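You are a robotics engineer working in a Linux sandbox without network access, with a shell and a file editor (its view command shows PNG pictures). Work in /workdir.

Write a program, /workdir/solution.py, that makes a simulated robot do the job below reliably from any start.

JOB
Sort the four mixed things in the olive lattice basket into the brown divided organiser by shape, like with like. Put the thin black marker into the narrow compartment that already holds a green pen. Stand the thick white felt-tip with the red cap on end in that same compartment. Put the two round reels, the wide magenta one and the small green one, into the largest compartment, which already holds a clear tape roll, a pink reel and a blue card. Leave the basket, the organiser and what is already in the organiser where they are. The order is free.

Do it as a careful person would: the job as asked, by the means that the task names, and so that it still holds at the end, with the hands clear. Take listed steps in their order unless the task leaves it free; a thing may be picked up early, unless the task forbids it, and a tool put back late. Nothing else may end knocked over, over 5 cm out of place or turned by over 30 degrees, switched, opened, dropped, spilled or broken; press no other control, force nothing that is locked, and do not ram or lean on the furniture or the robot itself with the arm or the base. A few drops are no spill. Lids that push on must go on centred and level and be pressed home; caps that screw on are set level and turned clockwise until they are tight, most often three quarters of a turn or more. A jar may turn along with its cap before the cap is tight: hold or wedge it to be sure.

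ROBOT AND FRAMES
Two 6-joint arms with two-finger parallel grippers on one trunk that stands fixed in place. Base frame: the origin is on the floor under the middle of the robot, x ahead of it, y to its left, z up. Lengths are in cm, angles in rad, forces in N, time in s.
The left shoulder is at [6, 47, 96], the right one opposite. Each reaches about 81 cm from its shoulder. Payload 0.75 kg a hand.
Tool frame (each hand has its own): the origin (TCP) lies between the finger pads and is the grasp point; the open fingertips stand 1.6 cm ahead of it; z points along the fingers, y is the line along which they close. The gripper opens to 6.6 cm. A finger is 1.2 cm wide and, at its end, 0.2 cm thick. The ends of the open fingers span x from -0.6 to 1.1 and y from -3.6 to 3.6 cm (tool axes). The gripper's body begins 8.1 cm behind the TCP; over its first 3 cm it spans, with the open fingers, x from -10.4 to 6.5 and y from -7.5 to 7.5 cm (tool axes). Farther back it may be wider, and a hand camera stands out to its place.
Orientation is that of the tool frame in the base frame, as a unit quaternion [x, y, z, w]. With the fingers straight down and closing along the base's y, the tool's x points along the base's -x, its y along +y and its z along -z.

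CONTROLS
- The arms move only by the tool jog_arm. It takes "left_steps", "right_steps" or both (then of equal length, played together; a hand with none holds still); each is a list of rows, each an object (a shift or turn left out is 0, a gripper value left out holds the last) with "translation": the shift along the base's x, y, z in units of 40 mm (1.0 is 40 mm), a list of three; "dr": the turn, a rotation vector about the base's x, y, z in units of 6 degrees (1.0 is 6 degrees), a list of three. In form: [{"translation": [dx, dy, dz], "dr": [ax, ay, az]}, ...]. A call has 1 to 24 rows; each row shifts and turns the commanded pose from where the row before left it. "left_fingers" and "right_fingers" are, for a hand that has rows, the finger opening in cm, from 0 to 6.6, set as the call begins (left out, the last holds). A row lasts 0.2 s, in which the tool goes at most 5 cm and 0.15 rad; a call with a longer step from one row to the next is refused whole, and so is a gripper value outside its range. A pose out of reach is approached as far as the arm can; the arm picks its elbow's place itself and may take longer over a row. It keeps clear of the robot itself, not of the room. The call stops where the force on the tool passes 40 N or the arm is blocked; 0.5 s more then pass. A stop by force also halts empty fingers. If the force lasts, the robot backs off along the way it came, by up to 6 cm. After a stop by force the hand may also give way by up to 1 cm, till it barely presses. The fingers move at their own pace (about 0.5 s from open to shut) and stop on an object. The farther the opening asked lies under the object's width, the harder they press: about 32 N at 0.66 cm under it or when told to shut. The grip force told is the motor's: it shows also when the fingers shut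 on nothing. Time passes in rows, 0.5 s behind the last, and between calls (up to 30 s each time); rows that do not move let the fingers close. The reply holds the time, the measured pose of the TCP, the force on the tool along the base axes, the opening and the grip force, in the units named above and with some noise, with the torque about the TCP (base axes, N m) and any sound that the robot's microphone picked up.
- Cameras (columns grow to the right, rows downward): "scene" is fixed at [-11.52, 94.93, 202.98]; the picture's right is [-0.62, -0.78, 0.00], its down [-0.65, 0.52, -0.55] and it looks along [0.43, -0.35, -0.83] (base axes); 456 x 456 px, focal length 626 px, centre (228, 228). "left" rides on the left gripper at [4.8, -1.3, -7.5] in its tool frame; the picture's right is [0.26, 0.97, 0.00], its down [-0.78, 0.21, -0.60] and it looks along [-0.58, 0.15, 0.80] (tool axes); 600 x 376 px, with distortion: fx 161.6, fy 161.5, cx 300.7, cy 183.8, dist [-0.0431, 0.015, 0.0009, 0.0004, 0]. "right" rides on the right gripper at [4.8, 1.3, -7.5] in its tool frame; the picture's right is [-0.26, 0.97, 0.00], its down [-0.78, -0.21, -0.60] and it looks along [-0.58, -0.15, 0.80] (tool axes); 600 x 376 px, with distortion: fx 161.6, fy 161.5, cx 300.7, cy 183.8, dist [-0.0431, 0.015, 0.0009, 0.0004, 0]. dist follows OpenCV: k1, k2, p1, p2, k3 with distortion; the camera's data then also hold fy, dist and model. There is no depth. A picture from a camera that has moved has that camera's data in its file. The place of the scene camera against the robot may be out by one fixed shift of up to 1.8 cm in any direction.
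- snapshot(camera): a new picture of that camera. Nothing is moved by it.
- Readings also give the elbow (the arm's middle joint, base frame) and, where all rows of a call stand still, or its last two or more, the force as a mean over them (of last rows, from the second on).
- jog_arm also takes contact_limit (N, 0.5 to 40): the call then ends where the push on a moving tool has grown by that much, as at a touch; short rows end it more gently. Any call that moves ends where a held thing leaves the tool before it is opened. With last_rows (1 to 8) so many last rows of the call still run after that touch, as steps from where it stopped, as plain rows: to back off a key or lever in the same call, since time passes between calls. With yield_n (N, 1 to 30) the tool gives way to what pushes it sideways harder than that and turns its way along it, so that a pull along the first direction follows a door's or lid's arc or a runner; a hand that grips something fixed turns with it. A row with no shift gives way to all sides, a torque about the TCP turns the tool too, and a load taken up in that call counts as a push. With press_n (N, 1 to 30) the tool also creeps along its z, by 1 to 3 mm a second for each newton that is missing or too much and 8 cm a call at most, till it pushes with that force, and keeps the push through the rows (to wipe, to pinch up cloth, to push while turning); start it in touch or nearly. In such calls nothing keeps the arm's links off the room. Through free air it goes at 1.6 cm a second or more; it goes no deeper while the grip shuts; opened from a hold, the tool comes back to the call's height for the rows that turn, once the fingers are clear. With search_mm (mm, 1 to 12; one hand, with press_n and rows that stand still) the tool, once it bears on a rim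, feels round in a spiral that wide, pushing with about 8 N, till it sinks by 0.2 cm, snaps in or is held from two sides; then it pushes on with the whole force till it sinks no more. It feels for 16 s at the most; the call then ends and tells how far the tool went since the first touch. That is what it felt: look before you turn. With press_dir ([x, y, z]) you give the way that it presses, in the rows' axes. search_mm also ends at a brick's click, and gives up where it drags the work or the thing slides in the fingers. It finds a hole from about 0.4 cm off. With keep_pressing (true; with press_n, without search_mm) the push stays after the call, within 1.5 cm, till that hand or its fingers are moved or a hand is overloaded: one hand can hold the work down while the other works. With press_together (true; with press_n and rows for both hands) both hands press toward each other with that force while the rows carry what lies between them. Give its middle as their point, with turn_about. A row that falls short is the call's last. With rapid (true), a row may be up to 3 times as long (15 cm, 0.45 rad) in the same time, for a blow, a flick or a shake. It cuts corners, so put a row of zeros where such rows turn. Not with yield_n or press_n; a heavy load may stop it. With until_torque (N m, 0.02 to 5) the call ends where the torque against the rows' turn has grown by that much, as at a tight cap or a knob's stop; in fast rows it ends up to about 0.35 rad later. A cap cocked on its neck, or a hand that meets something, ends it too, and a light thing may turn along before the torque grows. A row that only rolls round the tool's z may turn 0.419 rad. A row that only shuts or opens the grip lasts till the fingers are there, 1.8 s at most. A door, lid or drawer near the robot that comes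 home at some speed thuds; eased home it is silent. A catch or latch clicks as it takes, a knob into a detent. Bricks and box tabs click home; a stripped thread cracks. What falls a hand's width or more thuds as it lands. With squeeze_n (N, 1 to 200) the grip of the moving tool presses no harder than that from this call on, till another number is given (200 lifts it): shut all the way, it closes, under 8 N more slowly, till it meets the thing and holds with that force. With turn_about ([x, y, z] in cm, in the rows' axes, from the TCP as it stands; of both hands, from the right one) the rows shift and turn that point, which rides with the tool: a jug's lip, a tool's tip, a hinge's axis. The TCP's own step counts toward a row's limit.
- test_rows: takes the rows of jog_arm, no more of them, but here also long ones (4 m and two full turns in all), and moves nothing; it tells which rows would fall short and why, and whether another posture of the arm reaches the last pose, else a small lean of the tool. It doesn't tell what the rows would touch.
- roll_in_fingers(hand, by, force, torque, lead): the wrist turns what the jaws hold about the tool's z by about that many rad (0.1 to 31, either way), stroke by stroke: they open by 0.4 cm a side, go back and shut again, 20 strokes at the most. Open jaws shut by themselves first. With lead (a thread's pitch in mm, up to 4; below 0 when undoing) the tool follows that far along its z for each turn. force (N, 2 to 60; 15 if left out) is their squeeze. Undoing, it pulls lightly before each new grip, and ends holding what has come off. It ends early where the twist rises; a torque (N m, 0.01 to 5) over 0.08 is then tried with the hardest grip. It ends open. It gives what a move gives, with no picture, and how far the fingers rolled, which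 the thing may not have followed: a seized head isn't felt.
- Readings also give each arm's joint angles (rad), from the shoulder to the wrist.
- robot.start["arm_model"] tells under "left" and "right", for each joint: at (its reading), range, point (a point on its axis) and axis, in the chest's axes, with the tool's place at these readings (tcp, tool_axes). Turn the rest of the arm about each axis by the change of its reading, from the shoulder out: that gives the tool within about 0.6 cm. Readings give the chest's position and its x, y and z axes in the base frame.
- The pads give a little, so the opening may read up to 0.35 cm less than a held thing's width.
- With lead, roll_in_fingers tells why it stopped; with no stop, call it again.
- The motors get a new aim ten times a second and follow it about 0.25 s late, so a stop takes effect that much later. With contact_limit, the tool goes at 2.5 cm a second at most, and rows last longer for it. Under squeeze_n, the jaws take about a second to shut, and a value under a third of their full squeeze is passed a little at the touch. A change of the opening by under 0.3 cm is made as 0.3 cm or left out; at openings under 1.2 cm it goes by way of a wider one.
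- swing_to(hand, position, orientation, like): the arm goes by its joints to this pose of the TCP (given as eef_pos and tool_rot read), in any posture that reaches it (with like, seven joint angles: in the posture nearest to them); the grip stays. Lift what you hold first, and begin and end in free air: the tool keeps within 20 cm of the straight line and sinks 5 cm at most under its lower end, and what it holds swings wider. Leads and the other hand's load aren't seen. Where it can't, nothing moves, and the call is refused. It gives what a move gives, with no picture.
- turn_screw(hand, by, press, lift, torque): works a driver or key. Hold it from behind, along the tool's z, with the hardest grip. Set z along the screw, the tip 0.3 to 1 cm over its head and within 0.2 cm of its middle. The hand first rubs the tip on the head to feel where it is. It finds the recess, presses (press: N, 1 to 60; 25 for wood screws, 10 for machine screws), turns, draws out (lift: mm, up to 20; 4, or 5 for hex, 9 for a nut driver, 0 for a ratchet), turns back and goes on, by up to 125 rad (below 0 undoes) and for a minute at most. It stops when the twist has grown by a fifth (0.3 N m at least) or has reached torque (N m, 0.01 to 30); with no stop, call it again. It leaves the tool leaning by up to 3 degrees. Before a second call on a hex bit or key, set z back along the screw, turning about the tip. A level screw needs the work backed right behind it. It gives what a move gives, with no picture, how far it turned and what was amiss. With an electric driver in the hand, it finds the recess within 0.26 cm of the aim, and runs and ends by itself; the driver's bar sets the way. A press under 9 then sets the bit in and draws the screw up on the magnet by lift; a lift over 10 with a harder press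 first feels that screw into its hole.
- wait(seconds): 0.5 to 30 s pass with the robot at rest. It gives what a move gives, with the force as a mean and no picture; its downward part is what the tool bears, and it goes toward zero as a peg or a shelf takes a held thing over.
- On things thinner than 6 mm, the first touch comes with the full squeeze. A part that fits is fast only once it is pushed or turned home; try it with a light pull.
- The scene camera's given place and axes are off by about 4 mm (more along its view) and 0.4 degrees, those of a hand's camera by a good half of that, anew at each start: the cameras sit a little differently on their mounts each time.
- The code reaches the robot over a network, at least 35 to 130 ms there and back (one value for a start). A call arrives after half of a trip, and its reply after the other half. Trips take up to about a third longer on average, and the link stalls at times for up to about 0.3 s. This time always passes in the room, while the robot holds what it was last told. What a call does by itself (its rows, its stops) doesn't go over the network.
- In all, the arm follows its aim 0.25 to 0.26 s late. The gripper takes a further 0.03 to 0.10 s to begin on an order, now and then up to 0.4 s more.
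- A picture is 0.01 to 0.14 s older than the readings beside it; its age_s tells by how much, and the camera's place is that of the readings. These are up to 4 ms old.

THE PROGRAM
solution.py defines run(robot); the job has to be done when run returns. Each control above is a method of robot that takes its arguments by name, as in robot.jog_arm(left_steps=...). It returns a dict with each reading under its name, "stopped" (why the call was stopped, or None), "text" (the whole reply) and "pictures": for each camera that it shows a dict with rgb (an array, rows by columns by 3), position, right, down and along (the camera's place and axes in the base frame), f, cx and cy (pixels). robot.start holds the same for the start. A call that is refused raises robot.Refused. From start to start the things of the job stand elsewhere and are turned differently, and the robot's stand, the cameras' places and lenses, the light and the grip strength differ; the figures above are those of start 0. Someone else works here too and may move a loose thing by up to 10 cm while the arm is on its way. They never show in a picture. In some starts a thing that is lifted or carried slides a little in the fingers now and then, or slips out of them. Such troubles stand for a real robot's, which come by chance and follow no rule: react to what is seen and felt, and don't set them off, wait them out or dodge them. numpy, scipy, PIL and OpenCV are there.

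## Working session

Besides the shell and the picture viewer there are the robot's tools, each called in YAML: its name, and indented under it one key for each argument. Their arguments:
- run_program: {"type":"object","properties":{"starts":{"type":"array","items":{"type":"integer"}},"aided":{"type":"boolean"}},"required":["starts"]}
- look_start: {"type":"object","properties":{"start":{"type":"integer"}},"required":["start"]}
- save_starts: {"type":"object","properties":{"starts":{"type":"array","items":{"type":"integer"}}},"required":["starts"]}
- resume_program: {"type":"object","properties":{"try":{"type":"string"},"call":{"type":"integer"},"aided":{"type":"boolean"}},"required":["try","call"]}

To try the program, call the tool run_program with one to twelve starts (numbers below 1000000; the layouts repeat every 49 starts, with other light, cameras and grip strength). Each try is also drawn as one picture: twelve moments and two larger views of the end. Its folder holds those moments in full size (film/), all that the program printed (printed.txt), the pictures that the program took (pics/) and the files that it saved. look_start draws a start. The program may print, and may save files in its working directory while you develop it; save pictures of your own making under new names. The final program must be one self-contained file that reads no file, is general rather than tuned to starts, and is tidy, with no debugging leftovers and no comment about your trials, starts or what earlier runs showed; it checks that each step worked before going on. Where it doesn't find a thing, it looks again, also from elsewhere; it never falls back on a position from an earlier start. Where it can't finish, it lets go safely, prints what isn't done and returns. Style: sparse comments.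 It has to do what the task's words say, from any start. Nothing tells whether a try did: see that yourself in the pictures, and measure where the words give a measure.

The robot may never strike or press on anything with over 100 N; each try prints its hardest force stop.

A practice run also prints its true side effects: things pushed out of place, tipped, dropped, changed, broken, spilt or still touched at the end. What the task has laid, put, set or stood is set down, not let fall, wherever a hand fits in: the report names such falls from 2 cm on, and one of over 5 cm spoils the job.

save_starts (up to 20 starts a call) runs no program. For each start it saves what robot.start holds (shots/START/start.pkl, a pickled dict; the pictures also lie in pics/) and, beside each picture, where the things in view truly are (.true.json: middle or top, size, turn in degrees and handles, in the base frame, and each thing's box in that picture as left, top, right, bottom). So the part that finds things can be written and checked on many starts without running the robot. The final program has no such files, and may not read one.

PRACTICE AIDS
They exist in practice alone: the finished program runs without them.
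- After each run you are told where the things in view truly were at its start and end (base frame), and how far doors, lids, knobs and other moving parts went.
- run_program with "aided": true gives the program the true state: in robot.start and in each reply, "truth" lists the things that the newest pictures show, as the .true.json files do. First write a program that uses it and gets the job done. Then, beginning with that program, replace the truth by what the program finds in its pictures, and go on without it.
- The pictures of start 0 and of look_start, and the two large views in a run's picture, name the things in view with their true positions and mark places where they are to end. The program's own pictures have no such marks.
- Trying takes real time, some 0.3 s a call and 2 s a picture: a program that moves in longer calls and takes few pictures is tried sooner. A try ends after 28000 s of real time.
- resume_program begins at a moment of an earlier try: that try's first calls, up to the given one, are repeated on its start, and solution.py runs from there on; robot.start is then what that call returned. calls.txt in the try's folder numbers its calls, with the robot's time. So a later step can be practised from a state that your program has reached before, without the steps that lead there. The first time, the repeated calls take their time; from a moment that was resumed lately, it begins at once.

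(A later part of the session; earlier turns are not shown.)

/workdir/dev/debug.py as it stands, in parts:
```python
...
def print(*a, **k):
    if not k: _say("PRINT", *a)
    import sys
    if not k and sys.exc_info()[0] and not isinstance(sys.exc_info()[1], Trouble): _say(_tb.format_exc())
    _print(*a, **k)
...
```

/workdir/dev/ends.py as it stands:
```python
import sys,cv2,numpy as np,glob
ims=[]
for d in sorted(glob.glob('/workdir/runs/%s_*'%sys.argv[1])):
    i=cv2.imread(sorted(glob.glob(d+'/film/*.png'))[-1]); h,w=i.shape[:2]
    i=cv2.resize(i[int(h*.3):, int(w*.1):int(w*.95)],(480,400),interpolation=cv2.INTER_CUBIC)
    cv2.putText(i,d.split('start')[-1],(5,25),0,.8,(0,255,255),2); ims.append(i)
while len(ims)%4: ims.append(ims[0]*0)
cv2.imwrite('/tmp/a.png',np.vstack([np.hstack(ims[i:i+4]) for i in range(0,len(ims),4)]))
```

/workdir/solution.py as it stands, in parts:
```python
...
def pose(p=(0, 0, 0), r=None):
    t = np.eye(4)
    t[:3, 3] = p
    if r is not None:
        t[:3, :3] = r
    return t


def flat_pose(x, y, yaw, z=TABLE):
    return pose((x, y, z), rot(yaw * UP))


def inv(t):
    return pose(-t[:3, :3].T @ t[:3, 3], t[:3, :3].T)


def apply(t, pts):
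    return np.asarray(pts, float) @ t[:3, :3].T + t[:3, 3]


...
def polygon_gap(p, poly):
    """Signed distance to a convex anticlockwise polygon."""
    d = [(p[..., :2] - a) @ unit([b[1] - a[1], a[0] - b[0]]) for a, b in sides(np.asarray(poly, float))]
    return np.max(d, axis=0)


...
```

run_program:
  starts: [1472,141891,597853,889598,842235,801875,67172,268459,124646,520501,798926,472325]
  aided: false

```text
start 1472: the program ran to its end; ended at 923 s after 472 calls; force stops 0; side effects: none; picture: runs/032_start1472/film.png
truly, at the start (base frame, cm): black marker middle [51.0, 15.0, 76.8], turned -90.0 degrees; marker pen middle [47.0, 15.0, 77.2], turned -90.0 degrees; magenta ribbon reel middle [41.7, 11.5, 77.1], turned -90.0 degrees; organiser big compartment top [47.5, -7.0, 76.6], turned 107.0 degrees; green thread reel middle [40.5, 17.0, 77.3], turned -90.0 degrees; half stick middle [38.2, -12.0, 81.5], turned 103.0 degrees; half stick middle [39.2, -11.9, 81.4], turned 103.0 degrees; long stick offcut middle [41.1, -11.5, 81.7], turned 104.0 degrees; half stick middle [39.3, -12.4, 81.3], turned 103.0 degrees; craft stick middle [36.9, -5.3, 80.6], turned 103.0 degrees; stick stub middle [39.4, -12.9, 81.2], turned 103.0 degrees; craft stick middle [36.8, -5.0, 80.6], turned 103.0 degrees; half stick middle [40.3, -12.2, 81.3], turned 104.0 degrees; craft stick middle [36.8, -4.7, 80.6], turned 103.0 degrees; craft stick middle [38.1, -5.0, 80.7], turned 104.0 degrees; craft stick middle [36.7, -4.5, 80.6], turned 103.0 degrees
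truly, at the end (base frame, cm): black marker middle [51.4, -17.5, 80.4], turned 173.0 degrees; organiser pen slot top [50.1, -16.8, 76.6], turned 107.0 degrees; marker pen middle [54.0, -17.0, 83.3], turned 6.0 degrees; magenta ribbon reel middle [48.9, -8.5, 77.4], turned 74.0 degrees; green thread reel middle [48.9, -8.3, 79.2], turned 145.0 degrees; purple tape piece middle [41.9, -65.1, 76.4], turned -95.0 degrees; purple tape piece middle [42.1, -67.7, 76.4], turned -86.0 degrees; purple tape piece middle [41.8, -70.3, 76.4], turned -92.0 degrees; tape board middle [45.0, -69.0, 76.1], turned -90.0 degrees; purple tape piece middle [42.0, -72.9, 76.4], turned -83.0 degrees
Note: the fingers did not get down round the magenta reel.
Note: the basket seems to have been moved.

start 141891: the program ran to its end; ended at 581 s after 395 calls; force stops 0; side effects: none; picture: runs/032_start141891/film.png
truly, at the start (base frame, cm): black marker middle [46.7, 75.0, 76.8], turned -45.0 degrees; organiser pen slot top [65.2, 35.9, 76.6], turned 93.0 degrees; marker pen middle [43.8, 72.1, 77.2], turned -45.0 degrees; magenta ribbon reel middle [42.6, 65.9, 77.1], turned -45.0 degrees; organiser big compartment top [65.1, 46.0, 76.6], turned 93.0 degrees; green thread reel middle [37.8, 68.9, 77.3], turned -45.0 degrees; cardboard offcut middle [54.6, 39.3, 81.9], turned 179.0 degrees; half stick middle [54.9, 43.4, 81.5], turned 89.0 degrees; stick stub middle [55.8, 42.4, 81.2], turned 89.0 degrees; stick stub middle [55.9, 37.0, 81.2], turned -91.0 degrees; half stick middle [56.8, 42.0, 81.0], turned 89.0 degrees; long stick offcut middle [57.8, 42.4, 81.5], turned 89.0 degrees; stick stub middle [56.8, 37.0, 81.3], turned -90.0 degrees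; craft stick middle [55.3, 50.3, 80.6], turned 89.0 degrees; stick stub middle [57.8, 37.1, 81.2], turned -87.0 degrees; craft stick middle [56.4, 50.3, 80.7], turned 90.0 degrees
truly, at the end (base frame, cm): black marker middle [66.5, 35.9, 80.2], turned 19.0 degrees; organiser pen slot top [65.2, 35.9, 76.6], turned 93.0 degrees; marker pen middle [68.9, 35.1, 83.2], turned -7.0 degrees; magenta ribbon reel middle [66.4, 44.8, 77.4], turned 121.0 degrees; organiser big compartment top [65.2, 46.0, 76.6], turned 93.0 degrees; green thread reel middle [66.4, 44.1, 79.2], turned -81.0 degrees; olive lattice basket middle [42.2, 70.4, 78.3], turned -45.0 degrees; half stick middle [54.9, 43.4, 81.5], turned 89.0 degrees; craft stick middle [55.3, 51.2, 80.6], turned 89.0 degrees; craft stick middle [55.3, 50.9, 80.6], turned 89.0 degrees; craft stick middle [55.3, 50.3, 80.6], turned 89.0 degrees; craft stick middle [55.3, 50.6, 80.6], turned 89.0 degrees; cardboard offcut middle [54.6, 39.3, 81.9], turned 179.0 degrees; half stick middle [55.8, 43.3, 81.4], turned 89.0 degrees; craft stick middle [56.4, 50.3, 80.7], turned 90.0 degrees; craft stick middle [56.5, 51.1, 80.6], turned 89.0 degrees
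Note: the green reel seems to have been moved.

start 597853: the program ran to its end; ended at 402 s after 249 calls; force stops 0; side effects: none; picture: runs/032_start597853/film.png
truly, at the start (base frame, cm): black marker middle [46.7, 75.0, 76.8], turned -45.0 degrees; marker pen middle [43.8, 72.1, 77.2], turned -45.0 degrees; magenta ribbon reel middle [42.6, 65.9, 77.1], turned -45.0 degrees; organiser big compartment top [58.6, 37.5, 76.6], turned -28.0 degrees; green thread reel middle [37.8, 68.9, 77.3], turned -45.0 degrees; pink ribbon middle [53.0, 40.1, 82.6], its own corners [[51.7, 45.8, 82.6], [51.1, 45.7, 82.6], [54.3, 34.3, 82.6], [54.8, 34.5, 82.6]], 100% lying open; green pen middle [49.8, 40.9, 80.3], turned -121.0 degrees; stick stub middle [54.6, 48.4, 81.2], turned 152.0 degrees; blue card sheet middle [56.5, 43.0, 80.9], its own corners [[53.6, 43.1, 76.6], [57.9, 40.4, 76.6], [59.3, 42.7, 85.2], [55.0, 45.1, 85.3]], 39% lying open; stick stub middle [55.1, 49.3, 81.3], turned 149.0 degrees; stick stub middle [55.6, 50.1, 81.2], turned 148.0 degrees; long stick offcut middle [59.3, 45.7, 81.5], turned -31.0 degrees; cardboard offcut middle [58.1, 50.0, 81.9], turned 58.0 degrees; long stick offcut middle [59.9, 45.3, 81.7], turned -31.0 degrees; half stick middle [59.4, 46.8, 81.0], turned -31.0 degrees; half stick middle [60.1, 46.3, 81.3], turned -31.0 degrees
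truly, at the end (base frame, cm): black marker middle [49.5, 42.7, 79.8], turned -96.0 degrees; organiser pen slot top [49.7, 42.7, 76.6], turned -28.0 degrees; marker pen middle [47.0, 40.0, 83.3], turned -127.0 degrees; magenta ribbon reel middle [57.0, 37.7, 77.4], turned -5.0 degrees; organiser big compartment top [58.4, 37.6, 76.6], turned -28.0 degrees; green thread reel middle [56.7, 38.2, 79.2], turned 61.0 degrees; green pen middle [49.7, 41.0, 80.3], turned -121.0 degrees; stick stub middle [54.0, 48.8, 81.4], turned 149.0 degrees; pink ribbon middle [52.9, 40.2, 82.6], its own corners [[51.6, 45.9, 82.6], [51.0, 45.8, 82.6], [54.1, 34.4, 82.6], [54.7, 34.6, 82.6]], 100% lying open; stick stub middle [54.5, 49.7, 81.4], turned 149.0 degrees; stick stub middle [54.3, 48.7, 81.3], turned 149.0 degrees; stick stub middle [55.0, 50.5, 81.4], turned 149.0 degrees; stick stub middle [54.5, 48.5, 81.2], turned 152.0 degrees; stick stub middle [55.0, 49.4, 81.3], turned 149.0 degrees; stick stub middle [55.5, 50.1, 81.2], turned 148.0 degrees; olive lattice basket middle [42.3, 70.0, 78.3], turned -44.0 degrees
Note: the green reel seems to have been moved.

start 889598: the program ran to its end; ended at 567 s after 293 calls; force stops 0; side effects: none; picture: runs/032_start889598/film.png
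truly, at the start (base frame, cm): black marker middle [46.0, 10.0, 76.8], turned -90.0 degrees; marker pen middle [42.0, 10.0, 77.2], turned -90.0 degrees; magenta ribbon reel middle [36.7, 6.5, 77.1], turned -90.0 degrees; organiser big compartment top [29.7, -16.5, 76.6], turned 173.0 degrees; green thread reel middle [35.5, 12.0, 77.3], turned -90.0 degrees; pink ribbon middle [35.8, -16.9, 82.6], its own corners [[39.1, -21.8, 82.6], [39.5, -21.4, 82.6], [32.6, -11.9, 82.6], [32.1, -12.3, 82.6]], 100% lying open; narrow tape roll middle [26.7, -15.9, 80.6], turned -97.0 degrees; blue card sheet middle [33.5, -20.8, 80.9], its own corners [[36.3, -19.9, 76.6], [31.4, -18.9, 76.6], [30.8, -21.7, 85.1], [35.7, -22.5, 85.2]], 42% lying open; pink ribbon reel middle [26.7, -15.9, 80.2], turned -97.0 degrees; green pen middle [39.1, -16.4, 80.3], turned 80.0 degrees; long stick offcut middle [31.2, -24.2, 81.7], turned 170.0 degrees; long stick offcut middle [32.0, -24.3, 81.5], turned 170.0 degrees; half stick middle [31.4, -25.2, 81.3], turned 170.0 degrees; half stick middle [32.2, -25.4, 81.0], turned 170.0 degrees; half stick middle [30.8, -26.1, 81.4], turned 170.0 degrees; half stick middle [31.3, -26.2, 81.3], turned 169.0 degrees
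truly, at the end (base frame, cm): black marker middle [40.3, -16.9, 80.5], turned -102.0 degrees; marker pen middle [41.1, -14.6, 83.3], turned 79.0 degrees; magenta ribbon reel middle [32.4, -15.9, 77.4], turned 56.0 degrees; organiser big compartment top [29.7, -16.5, 76.6], turned 173.0 degrees; green thread reel middle [32.4, -16.1, 79.2], turned 51.0 degrees; cardboard offcut middle [34.6, -28.0, 81.9], turned -101.0 degrees; half stick middle [30.5, -27.0, 81.5], turned 170.0 degrees; half stick middle [30.8, -26.1, 81.4], turned 170.0 degrees; half stick middle [31.3, -26.2, 81.3], turned 169.0 degrees; stick stub middle [31.7, -26.3, 81.2], turned 169.0 degrees; purple tape piece middle [36.9, -70.1, 76.4], turned -95.0 degrees; stick stub middle [37.0, -27.1, 81.2], turned -11.0 degrees; half stick middle [31.4, -25.2, 81.3], turned 170.0 degrees; half stick middle [32.2, -25.4, 81.0], turned 170.0 degrees; craft stick middle [23.8, -25.5, 80.6], turned 170.0 degrees; craft stick middle [23.5, -25.4, 80.6], turned 170.0 degrees

start 842235: the program ran to its end; ended at 1022 s after 545 calls; force stops 0; side effects: magenta ribbon reel was let fall 3 cm into its place; picture: runs/032_start842235/film.png
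truly, at the start (base frame, cm): black marker middle [60.8, 60.8, 76.8], turned -45.0 degrees; marker pen middle [58.0, 58.0, 77.2], turned -45.0 degrees; magenta ribbon reel middle [56.7, 51.8, 77.1], turned -45.0 degrees; organiser big compartment top [72.4, 19.6, 76.6], turned -51.0 degrees; green thread reel middle [51.9, 54.8, 77.3], turned -45.0 degrees; olive lattice basket middle [56.5, 56.6, 78.3], turned -45.0 degrees
truly, at the end (base frame, cm): black marker middle [66.1, 27.1, 80.2], turned 89.0 degrees; organiser pen slot top [66.3, 27.5, 76.6], turned -51.0 degrees; marker pen middle [62.6, 26.2, 83.3], turned -161.0 degrees; magenta ribbon reel middle [71.2, 19.8, 77.4], turned 170.0 degrees; organiser big compartment top [72.3, 19.3, 76.6], turned -51.0 degrees; green thread reel middle [72.5, 20.6, 79.2], turned -134.0 degrees; olive lattice basket middle [56.2, 56.1, 78.3], turned -45.0 degrees

start 801875: the program ran to its end; ended at 382 s after 232 calls; force stops 0; side effects: magenta ribbon reel was let fall 3 cm into its place; picture: runs/032_start801875/film.png
truly, at the start (base frame, cm): black marker middle [46.7, 75.0, 76.8], turned -45.0 degrees; organiser pen slot top [58.4, 38.5, 76.6], turned -9.0 degrees; marker pen middle [43.8, 72.1, 77.2], turned -45.0 degrees; magenta ribbon reel middle [42.6, 65.9, 77.1], turned -45.0 degrees; organiser big compartment top [68.3, 36.5, 76.6], turned -9.0 degrees; green thread reel middle [37.8, 68.9, 77.3], turned -45.0 degrees; green pen middle [58.9, 36.9, 80.3], turned -102.0 degrees; pink ribbon middle [62.2, 37.1, 82.6], its own corners [[59.2, 42.2, 82.6], [58.7, 41.8, 82.6], [65.2, 32.1, 82.6], [65.7, 32.4, 82.6]], 100% lying open; stick stub middle [61.1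, 45.5, 81.2], turned 171.0 degrees; stick stub middle [61.2, 46.5, 81.3], turned 168.0 degrees; stick stub middle [61.5, 47.4, 81.2], turned 166.0 degrees; cardboard offcut middle [63.9, 48.2, 81.9], turned 77.0 degrees; blue card sheet middle [64.6, 41.0, 80.9], its own corners [[61.8, 40.2, 76.6], [66.7, 39.0, 76.6], [67.4, 41.6, 85.2], [62.5, 42.5, 85.3]], 40% lying open; long stick offcut middle [66.4, 44.4, 81.5], turned -13.0 degrees; half stick middle [66.1, 45.5, 81.0], turned -13.0 degrees; long stick offcut middle [67.1, 44.2, 81.7], turned -13.0 degrees
truly, at the end (base frame, cm): black marker middle [58.7, 38.1, 80.3], turned -41.0 degrees; organiser pen slot top [58.4, 38.5, 76.6], turned -9.0 degrees; marker pen middle [56.6, 35.1, 83.3], turned -120.0 degrees; magenta ribbon reel middle [67.1, 36.0, 77.4], turned 115.0 degrees; organiser big compartment top [68.3, 36.5, 76.6], turned -9.0 degrees; green thread reel middle [67.5, 35.7, 79.2], turned -164.0 degrees; olive lattice basket middle [42.3, 70.5, 78.3], turned -45.0 degrees; stick stub middle [60.5, 45.7, 81.4], turned 168.0 degrees; stick stub middle [60.7, 46.6, 81.4], turned 168.0 degrees; stick stub middle [60.8, 45.6, 81.3], turned 168.0 degrees; stick stub middle [61.2, 46.5, 81.3], turned 168.0 degrees; stick stub middle [61.1, 45.5, 81.2], turned 171.0 degrees; stick stub middle [61.5, 47.4, 81.2], turned 166.0 degrees

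start 67172: the program ran to its end; ended at 985 s after 510 calls; force stops 0; side effects: none; picture: runs/032_start67172/film.png
truly, at the start (base frame, cm): black marker middle [51.0, 15.0, 76.8], turned -90.0 degrees; organiser pen slot top [48.2, -18.1, 76.6], turned 132.0 degrees; marker pen middle [47.0, 15.0, 77.2], turned -90.0 degrees; magenta ribbon reel middle [41.7, 11.5, 77.1], turned -90.0 degrees; organiser big compartment top [41.7, -10.3, 76.6], turned 132.0 degrees; green thread reel middle [40.5, 17.0, 77.3], turned -90.0 degrees; olive lattice basket middle [45.0, 15.0, 78.3], turned -90.0 degrees; craft stick middle [31.6, -11.7, 80.6], turned 129.0 degrees; craft stick middle [30.8, -12.6, 80.6], turned 129.0 degrees; craft stick middle [31.8, -11.9, 80.6], turned 129.0 degrees; craft stick middle [31.0, -12.8, 80.6], turned 129.0 degrees; craft stick middle [31.9, -12.1, 80.6], turned 129.0 degrees; craft stick middle [31.2, -13.1, 80.6], turned 129.0 degrees; craft stick middle [32.1, -12.3, 80.6], turned 129.0 degrees; craft stick middle [31.3, -13.3, 80.6], turned 129.0 degrees; craft stick middle [32.3, -12.6, 80.7], turned 129.0 degrees
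truly, at the end (base frame, cm): black marker middle [49.8, -18.1, 80.4], turned -158.0 degrees; organiser pen slot top [48.2, -18.1, 76.6], turned 132.0 degrees; marker pen middle [51.6, -16.4, 83.3], turned 39.0 degrees; magenta ribbon reel middle [43.7, -11.3, 77.4], turned 23.0 degrees; organiser big compartment top [41.7, -10.3, 76.6], turned 132.0 degrees; green thread reel middle [43.2, -11.8, 79.2], turned 89.0 degrees; purple tape piece middle [41.9, -65.1, 76.4], turned -95.0 degrees; purple tape piece middle [42.1, -67.7, 76.4], turned -86.0 degrees; purple tape piece middle [41.8, -70.3, 76.4], turned -92.0 degrees; tape board middle [45.0, -69.0, 76.1], turned -90.0 degrees; cardboard offcut middle [37.9, -22.2, 81.9], turned -141.0 degrees; stick stub middle [40.3, -23.1, 81.2], turned -52.0 degrees; stick stub middle [41.0, -22.6, 81.3], turned -51.0 degrees; stick stub middle [41.7, -21.9, 81.2], turned -48.0 degrees; half stick middle [35.4, -18.8, 81.5], turned 129.0 degrees; stick stub middle [36.8, -19.1, 81.2], turned 128.0 degrees

start 268459: the program ran to its end; ended at 361 s after 207 calls; force stops 0; side effects: none; picture: runs/032_start268459/film.png
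truly, at the start (base frame, cm): black marker middle [60.8, -60.8, 76.8], turned -135.0 degrees; organiser pen slot top [29.2, -75.2, 76.6], turned -103.0 degrees; marker pen middle [58.0, -58.0, 77.2], turned -135.0 degrees; magenta ribbon reel middle [51.8, -56.7, 77.1], turned -135.0 degrees; organiser big compartment top [26.5, -84.9, 76.6], turned -103.0 degrees; green thread reel middle [54.8, -52.0, 77.3], turned -135.0 degrees; olive lattice basket middle [56.6, -56.5, 78.3], turned -135.0 degrees; green pen middle [27.5, -75.5, 80.3], turned 164.0 degrees; stick stub middle [37.0, -78.5, 81.3], turned 74.0 degrees; stick stub middle [37.8, -78.8, 81.2], turned 73.0 degrees
truly, at the end (base frame, cm): black marker middle [29.7, -75.3, 79.5], turned -170.0 degrees; marker pen middle [25.8, -73.3, 83.3], turned 162.0 degrees; magenta ribbon reel middle [26.1, -82.2, 77.4], turned 106.0 degrees; organiser big compartment top [26.5, -84.9, 76.6], turned -103.0 degrees; green thread reel middle [26.7, -82.0, 79.2], turned -41.0 degrees; green pen middle [27.5, -75.6, 80.3], turned 164.0 degrees; pink ribbon middle [27.5, -78.8, 82.6], its own corners [[32.8, -76.1, 82.6], [32.5, -75.6, 82.6], [22.3, -81.5, 82.6], [22.6, -82.1, 82.6]], 100% lying open; stick stub middle [37.0, -78.5, 81.3], turned 74.0 degrees; stick stub middle [37.8, -78.8, 81.2], turned 73.0 degrees; blue card sheet middle [31.2, -81.5, 80.9], its own corners [[30.6, -78.7, 76.6], [29.2, -83.5, 76.6], [31.7, -84.3, 85.2], [32.9, -79.5, 85.3]], 38% lying open; cardboard offcut middle [38.4, -81.3, 81.9], turned -17.0 degrees; long stick offcut middle [34.5, -83.5, 81.5], turned -106.0 degrees; long stick offcut middle [34.3, -84.2, 81.7], turned -106.0 degrees; half stick middle [35.6, -83.3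, 81.0], turned -106.0 degrees; olive lattice basket middle [56.1, -56.1, 78.3], turned -135.0 degrees; stick stub middle [36.5, -83.9, 81.2], turned -107.0 degrees
Note: the green reel seems to have been moved.

start 124646: the program ran to its end; ended at 416 s after 232 calls; force stops 0; side effects: none; picture: runs/032_start124646/film.png
truly, at the start (base frame, cm): black marker middle [46.7, 75.0, 76.8], turned -45.0 degrees; organiser pen slot top [58.4, 38.5, 76.6], turned -9.0 degrees; marker pen middle [43.8, 72.1, 77.2], turned -45.0 degrees; magenta ribbon reel middle [42.6, 65.9, 77.1], turned -45.0 degrees; organiser big compartment top [68.3, 36.5, 76.6], turned -9.0 degrees; green thread reel middle [37.8, 68.9, 77.3], turned -45.0 degrees; green pen middle [58.9, 36.9, 80.3], turned -102.0 degrees; stick stub middle [61.1, 45.5, 81.2], turned 171.0 degrees; stick stub middle [61.2, 46.5, 81.3], turned 168.0 degrees; stick stub middle [61.5, 47.4, 81.2], turned 166.0 degrees; pink ribbon middle [62.2, 37.1, 82.6], its own corners [[59.2, 42.2, 82.6], [58.7, 41.8, 82.6], [65.2, 32.1, 82.6], [65.7, 32.4, 82.6]], 100% lying open; cardboard offcut middle [63.9, 48.2, 81.9], turned 77.0 degrees; olive lattice basket middle [42.4, 70.7, 78.3], turned -45.0 degrees; blue card sheet middle [64.6, 41.0, 80.9], its own corners [[61.8, 40.2, 76.6], [66.7, 39.0, 76.6], [67.4, 41.6, 85.2], [62.5, 42.5, 85.3]], 40% lying open; long stick offcut middle [66.4, 44.4, 81.5], turned -13.0 degrees; half stick middle [66.1, 45.5, 81.0], turned -13.0 degrees
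truly, at the end (base frame, cm): black marker middle [57.9, 38.1, 80.2], turned -57.0 degrees; organiser pen slot top [57.9, 38.9, 76.6], turned -11.0 degrees; marker pen middle [56.0, 35.5, 83.3], turned -124.0 degrees; magenta ribbon reel middle [66.7, 36.4, 77.7], turned -89.0 degrees; organiser big compartment top [67.7, 36.6, 76.6], turned -11.0 degrees; green thread reel middle [67.6, 35.8, 79.7], turned -129.0 degrees; olive lattice basket middle [42.1, 70.2, 78.3], turned -46.0 degrees; stick stub middle [60.2, 46.0, 81.4], turned 166.0 degrees; stick stub middle [60.4, 47.0, 81.4], turned 166.0 degrees; stick stub middle [60.6, 47.9, 81.4], turned 167.0 degrees; stick stub middle [60.5, 45.9, 81.3], turned 166.0 degrees; stick stub middle [61.0, 46.8, 81.3], turned 166.0 degrees; stick stub middle [60.8, 45.8, 81.2], turned 169.0 degrees; stick stub middle [61.2, 47.7, 81.2], turned 166.0 degrees; green pen middle [58.5, 37.2, 80.3], turned -103.0 degrees

start 520501: the program ran to its end; ended at 515 s after 301 calls; force stops 0; side effects: magenta ribbon reel was let fall 4 cm into its place; picture: runs/032_start520501/film.png
truly, at the start (base frame, cm): black marker middle [60.8, 60.8, 76.8], turned -45.0 degrees; organiser pen slot top [66.5, 27.8, 76.6], turned -51.0 degrees; marker pen middle [58.0, 58.0, 77.2], turned -45.0 degrees; magenta ribbon reel middle [56.7, 51.8, 77.1], turned -45.0 degrees; organiser big compartment top [72.4, 19.6, 76.6], turned -51.0 degrees; green thread reel middle [52.0, 54.8, 77.3], turned -45.0 degrees; olive lattice basket middle [56.5, 56.6, 78.3], turned -45.0 degrees; green pen middle [65.7, 26.2, 80.3], turned -144.0 degrees
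truly, at the end (base frame, cm): black marker middle [65.8, 27.3, 80.2], turned 86.0 degrees; organiser pen slot top [66.3, 27.8, 76.6], turned -52.0 degrees; marker pen middle [62.6, 26.6, 83.3], turned -164.0 degrees; magenta ribbon reel middle [71.2, 20.1, 77.4], turned -132.0 degrees; organiser big compartment top [72.2, 19.6, 76.6], turned -52.0 degrees; green thread reel middle [72.2, 20.9, 79.2], turned 176.0 degrees; olive lattice basket middle [55.9, 55.9, 78.3], turned -44.0 degrees

start 798926: the program ran to its end; ended at 365 s after 222 calls; force stops 0; side effects: none; picture: runs/032_start798926/film.png
truly, at the start (base frame, cm): black marker middle [67.9, -53.7, 76.8], turned -135.0 degrees; organiser pen slot top [47.3, -66.7, 76.6], turned 153.0 degrees; marker pen middle [65.1, -50.9, 77.2], turned -135.0 degrees; magenta ribbon reel middle [58.9, -49.6, 77.1], turned -135.0 degrees; organiser big compartment top [38.5, -61.6, 76.6], turned 153.0 degrees; green thread reel middle [61.9, -44.9, 77.3], turned -135.0 degrees; narrow tape roll middle [35.9, -60.1, 80.6], turned -117.0 degrees; pink ribbon reel middle [35.9, -60.1, 80.2], turned -117.0 degrees; pink ribbon middle [44.1, -64.2, 82.6], its own corners [[45.4, -69.9, 82.6], [46.0, -69.7, 82.6], [42.8, -58.4, 82.6], [42.2, -58.6, 82.6]], 100% lying open; craft stick middle [30.9, -65.9, 80.6], turned 149.0 degrees; craft stick middle [30.2, -66.8, 80.6], turned 149.0 degrees; craft stick middle [30.4, -67.0, 80.7], turned 149.0 degrees; craft stick middle [29.8, -68.0, 80.6], turned 149.0 degrees; blue card sheet middle [40.6, -67.0, 80.9], its own corners [[43.5, -67.2, 76.6], [39.3, -64.5, 76.6], [37.7, -66.8, 85.1], [42.1, -69.3, 85.2]], 38% lying open; brown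 desk organiser middle [38.7, -65.8, 79.3], turned 153.0 degrees; long stick offcut middle [37.9, -69.8, 81.5], turned 149.0 degrees
truly, at the end (base frame, cm): black marker middle [48.2, -66.1, 80.4], turned 64.0 degrees; organiser pen slot top [47.3, -66.7, 76.6], turned 153.0 degrees; marker pen middle [49.6, -63.9, 83.4], turned 55.0 degrees; magenta ribbon reel middle [41.2, -62.1, 77.4], turned -6.0 degrees; organiser big compartment top [38.5, -61.6, 76.6], turned 153.0 degrees; green thread reel middle [41.0, -62.2, 79.2], turned 62.0 degrees; narrow tape roll middle [35.9, -60.1, 80.6], turned -117.0 degrees; pink ribbon reel middle [35.9, -60.1, 80.2], turned -117.0 degrees; craft stick middle [30.9, -65.9, 80.6], turned 149.0 degrees; craft stick middle [30.4, -67.0, 80.7], turned 149.0 degrees; craft stick middle [29.8, -68.0, 80.6], turned 149.0 degrees; pink ribbon middle [44.1, -64.2, 82.6], its own corners [[45.4, -69.9, 82.6], [46.0, -69.7, 82.6], [42.8, -58.4, 82.6], [42.2, -58.6, 82.6]], 100% lying open; long stick offcut middle [37.9, -69.8, 81.5], turned 149.0 degrees; blue card sheet middle [40.6, -67.0, 80.9], its own corners [[43.5, -67.2, 76.6], [39.2, -64.5, 76.6], [37.7, -66.8, 85.2], [42.1, -69.3, 85.3]], 38% lying open; half stick middle [35.5, -71.8, 81.5], turned 149.0 degrees; brown desk organiser middle [38.7, -65.8, 79.3], turned 153.0 degrees

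start 472325: the program ran to its end; ended at 386 s after 228 calls; force stops 0; side effects: none; picture: runs/032_start472325/film.png
truly, at the start (base frame, cm): black marker middle [67.9, -53.7, 76.8], turned -135.0 degrees; marker pen middle [65.1, -50.9, 77.2], turned -135.0 degrees; magenta ribbon reel middle [58.9, -49.7, 77.1], turned -135.0 degrees; organiser big compartment top [37.1, -68.5, 76.6], turned 155.0 degrees; green thread reel middle [61.9, -44.9, 77.3], turned -135.0 degrees; narrow tape roll middle [34.4, -67.1, 80.6], turned -115.0 degrees; pink ribbon reel middle [34.5, -67.1, 80.2], turned -115.0 degrees; pink ribbon middle [42.8, -70.8, 82.6], its own corners [[44.4, -76.4, 82.6], [45.0, -76.3, 82.6], [41.2, -65.1, 82.6], [40.7, -65.3, 82.6]], 100% lying open; craft stick middle [29.2, -72.8, 80.6], turned 152.0 degrees; craft stick middle [29.8, -73.1, 80.6], turned 152.0 degrees; blue card sheet middle [39.4, -73.8, 80.9], its own corners [[42.3, -73.8, 76.6], [38.0, -71.4, 76.6], [36.6, -73.7, 85.1], [41.1, -76.0, 85.2]], 40% lying open; craft stick middle [29.1, -74.1, 80.6], turned 152.0 degrees; craft stick middle [29.3, -74.2, 80.7], turned 152.0 degrees; green pen middle [46.1, -71.4, 80.3], turned 62.0 degrees; long stick offcut middle [36.2, -76.3, 81.7], turned 152.0 degrees; craft stick middle [28.7, -75.3, 80.6], turned 152.0 degrees
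truly, at the end (base frame, cm): black marker middle [46.8, -72.8, 80.3], turned 57.0 degrees; marker pen middle [48.5, -70.4, 83.4], turned 51.0 degrees; magenta ribbon reel middle [39.9, -68.7, 77.4], turned 4.0 degrees; organiser big compartment top [37.1, -68.5, 76.6], turned 155.0 degrees; green thread reel middle [39.4, -68.9, 79.2], turned 65.0 degrees; narrow tape roll middle [34.4, -67.1, 80.6], turned -115.0 degrees; pink ribbon reel middle [34.5, -67.1, 80.2], turned -115.0 degrees; craft stick middle [29.8, -73.1, 80.6], turned 152.0 degrees; pink ribbon middle [42.8, -70.8, 82.6], its own corners [[44.4, -76.4, 82.6], [45.0, -76.3, 82.6], [41.2, -65.1, 82.6], [40.7, -65.3, 82.6]], 100% lying open; craft stick middle [29.3, -74.2, 80.7], turned 152.0 degrees; craft stick middle [28.7, -75.3, 80.6], turned 152.0 degrees; long stick offcut middle [36.2, -76.3, 81.7], turned 152.0 degrees; blue card sheet middle [39.4, -73.8, 80.9], its own corners [[42.3, -73.8, 76.6], [38.0, -71.4, 76.6], [36.6, -73.7, 85.2], [41.1, -75.9, 85.3]], 41% lying open; long stick offcut middle [36.9, -76.7, 81.5], turned 152.0 degrees; brown desk organiser middle [37.5, -72.7, 79.3], turned 155.0 degrees; half stick middle [36.1, -77.4, 81.3], turned 152.0 degrees
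```

```bash
cd /workdir && python - <<'E'
import numpy as np, solution as S
# start: (reference 'big' or 'slot', x, y, yaw), marker, felt-tip, magenta, green
D={1472:(('slot',50.1,-16.8,107),(51.4,-17.5,80.4),(54.0,-17.0,83.3),(48.9,-8.5,77.4),(48.9,-8.3,79.2)),
141891:(('big',65.2,46.0,93),(66.5,35.9,80.2),(68.9,35.1,83.2),(66.4,44.8,77.4),(66.4,44.1,79.2)),
597853:(('big',58.4,37.6,-28),(49.5,42.7,79.8),(47.0,40.0,83.3),(57.0,37.7,77.4),(56.7,38.2,79.2)),
889598:(('big',29.7,-16.5,173),(40.3,-16.9,80.5),(41.1,-14.6,83.3),(32.4,-15.9,77.4),(32.4,-16.1,79.2)),
842235:(('big',72.3,19.3,-51),(66.1,27.1,80.2),(62.6,26.2,83.3),(71.2,19.8,77.4),(72.5,20.6,79.2)),
801875:(('big',68.3,36.5,-9),(58.7,38.1,80.3),(56.6,35.1,83.3),(67.1,36.0,77.4),(67.5,35.7,79.2)),
67172:(('big',41.7,-10.3,132),(49.8,-18.1,80.4),(51.6,-16.4,83.3),(43.7,-11.3,77.4),(43.2,-11.8,79.2)),
268459:(('big',26.5,-84.9,-103),(29.7,-75.3,79.5),(25.8,-73.3,83.3),(26.1,-82.2,77.4),(26.7,-82.0,79.2)),
124646:(('big',67.7,36.6,-11),(57.9,38.1,80.2),(56.0,35.5,83.3),(66.7,36.4,77.7),(67.6,35.8,79.7)),
520501:(('big',72.2,19.6,-52),(65.8,27.3,80.2),(62.6,26.6,83.3),(71.2,20.1,77.4),(72.2,20.9,79.2)),
798926:(('big',38.5,-61.6,153),(48.2,-66.1,80.4),(49.6,-63.9,83.4),(41.2,-62.1,77.4),(41.0,-62.2,79.2)),
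472325:(('big',37.1,-68.5,155),(46.8,-72.8,80.3),(48.5,-70.4,83.4),(39.9,-68.7,77.4),(39.4,-68.9,79.2))}
for k,(o,*P) in D.items():
    T=S.flat_pose(o[1],o[2],np.radians(o[3]))
    if o[0]=='slot': T=T@S.pose((10.1,-0.4,0))
    L=S.apply(S.inv(T),P)
    print(k,' | '.join('%s inside by %.1f, %.1f over floor'%(n,-S.polygon_gap(p,c),p[2]-0.6) for n,p,c in zip(('marker','felt','mag','green'),L,(S.SLOT,S.SLOT,S.LARGE,S.LARGE))))
E
sed -i 's/i\[int(h\*.3):, int(w\*.1):int(w\*.95)\],(480,400)/i[:, (w-h)\/\/2:(w+h)\/\/2],(440,440)/' dev/ends.py && python dev/ends.py 032; md5sum solution.py; cmp solution.py runs/032_start472325/solution.py && echo same; cat runs/032_*/printed.txt | sort | uniq -c
```

```text
1472 marker inside by 0.8, 3.8 over floor | felt inside by 0.6, 6.7 over floor | mag inside by 3.3, 0.8 over floor | green inside by 3.3, 2.6 over floor
141891 marker inside by 1.8, 3.6 over floor | felt inside by 0.7, 6.6 over floor | mag inside by 3.1, 0.8 over floor | green inside by 3.1, 2.6 over floor
597853 marker inside by 1.6, 3.2 over floor | felt inside by 0.6, 6.7 over floor | mag inside by 3.6, 0.8 over floor | green inside by 3.9, 2.6 over floor
889598 marker inside by 1.4, 3.9 over floor | felt inside by 0.6, 6.7 over floor | mag inside by 3.2, 0.8 over floor | green inside by 3.4, 2.6 over floor
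842235 marker inside by 1.7, 3.6 over floor | felt inside by 0.6, 6.7 over floor | mag inside by 3.7, 0.8 over floor | green inside by 3.3, 2.6 over floor
801875 marker inside by 1.5, 3.7 over floor | felt inside by 0.6, 6.7 over floor | mag inside by 3.5, 0.8 over floor | green inside by 3.3, 2.6 over floor
67172 marker inside by 0.8, 3.8 over floor | felt inside by 0.6, 6.7 over floor | mag inside by 3.4, 0.8 over floor | green inside by 4.1, 2.6 over floor
268459 marker inside by 1.8, 2.9 over floor | felt inside by 0.6, 6.7 over floor | mag inside by 3.2, 0.8 over floor | green inside by 3.7, 2.6 over floor
124646 marker inside by 1.6, 3.6 over floor | felt inside by 0.5, 6.7 over floor | mag inside by 3.8, 1.1 over floor | green inside by 3.5, 3.1 over floor
520501 marker inside by 1.8, 3.6 over floor | felt inside by 0.6, 6.7 over floor | mag inside by 3.7, 0.8 over floor | green inside by 3.5, 2.6 over floor
798926 marker inside by 1.3, 3.8 over floor | felt inside by 0.9, 6.8 over floor | mag inside by 3.4, 0.8 over floor | green inside by 3.6, 2.6 over floor
472325 marker inside by 1.3, 3.7 over floor | felt inside by 0.8, 6.8 over floor | mag inside by 3.2, 0.8 over floor | green inside by 3.6, 2.6 over floor
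bf992a94126e675ea88e18d6cffd7fe7  solution.py
same
      1 Note: the basket seems to have been moved.
      1 Note: the fingers did not get down round the magenta reel.
      3 Note: the green reel seems to have been moved.
```

View /tmp/a.png

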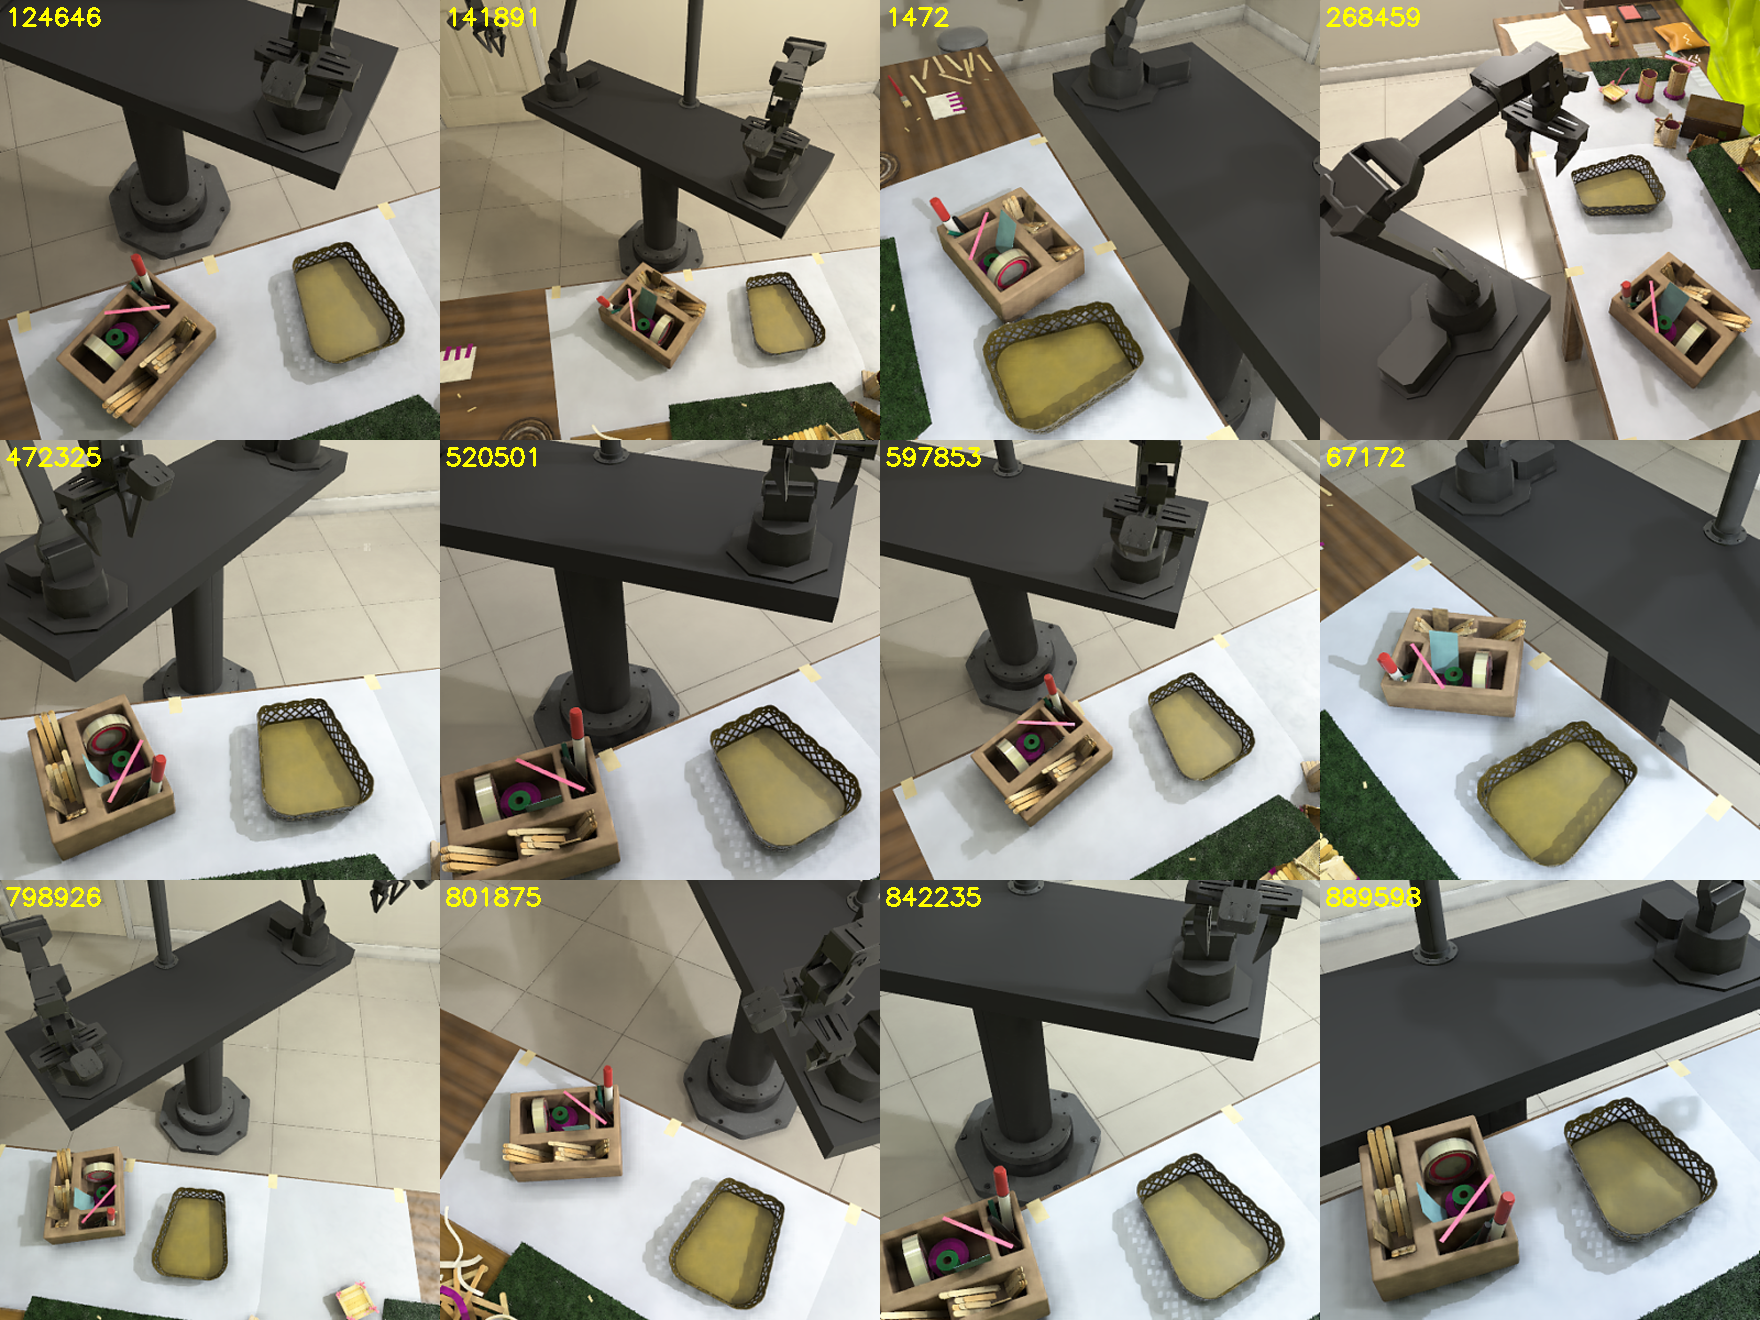

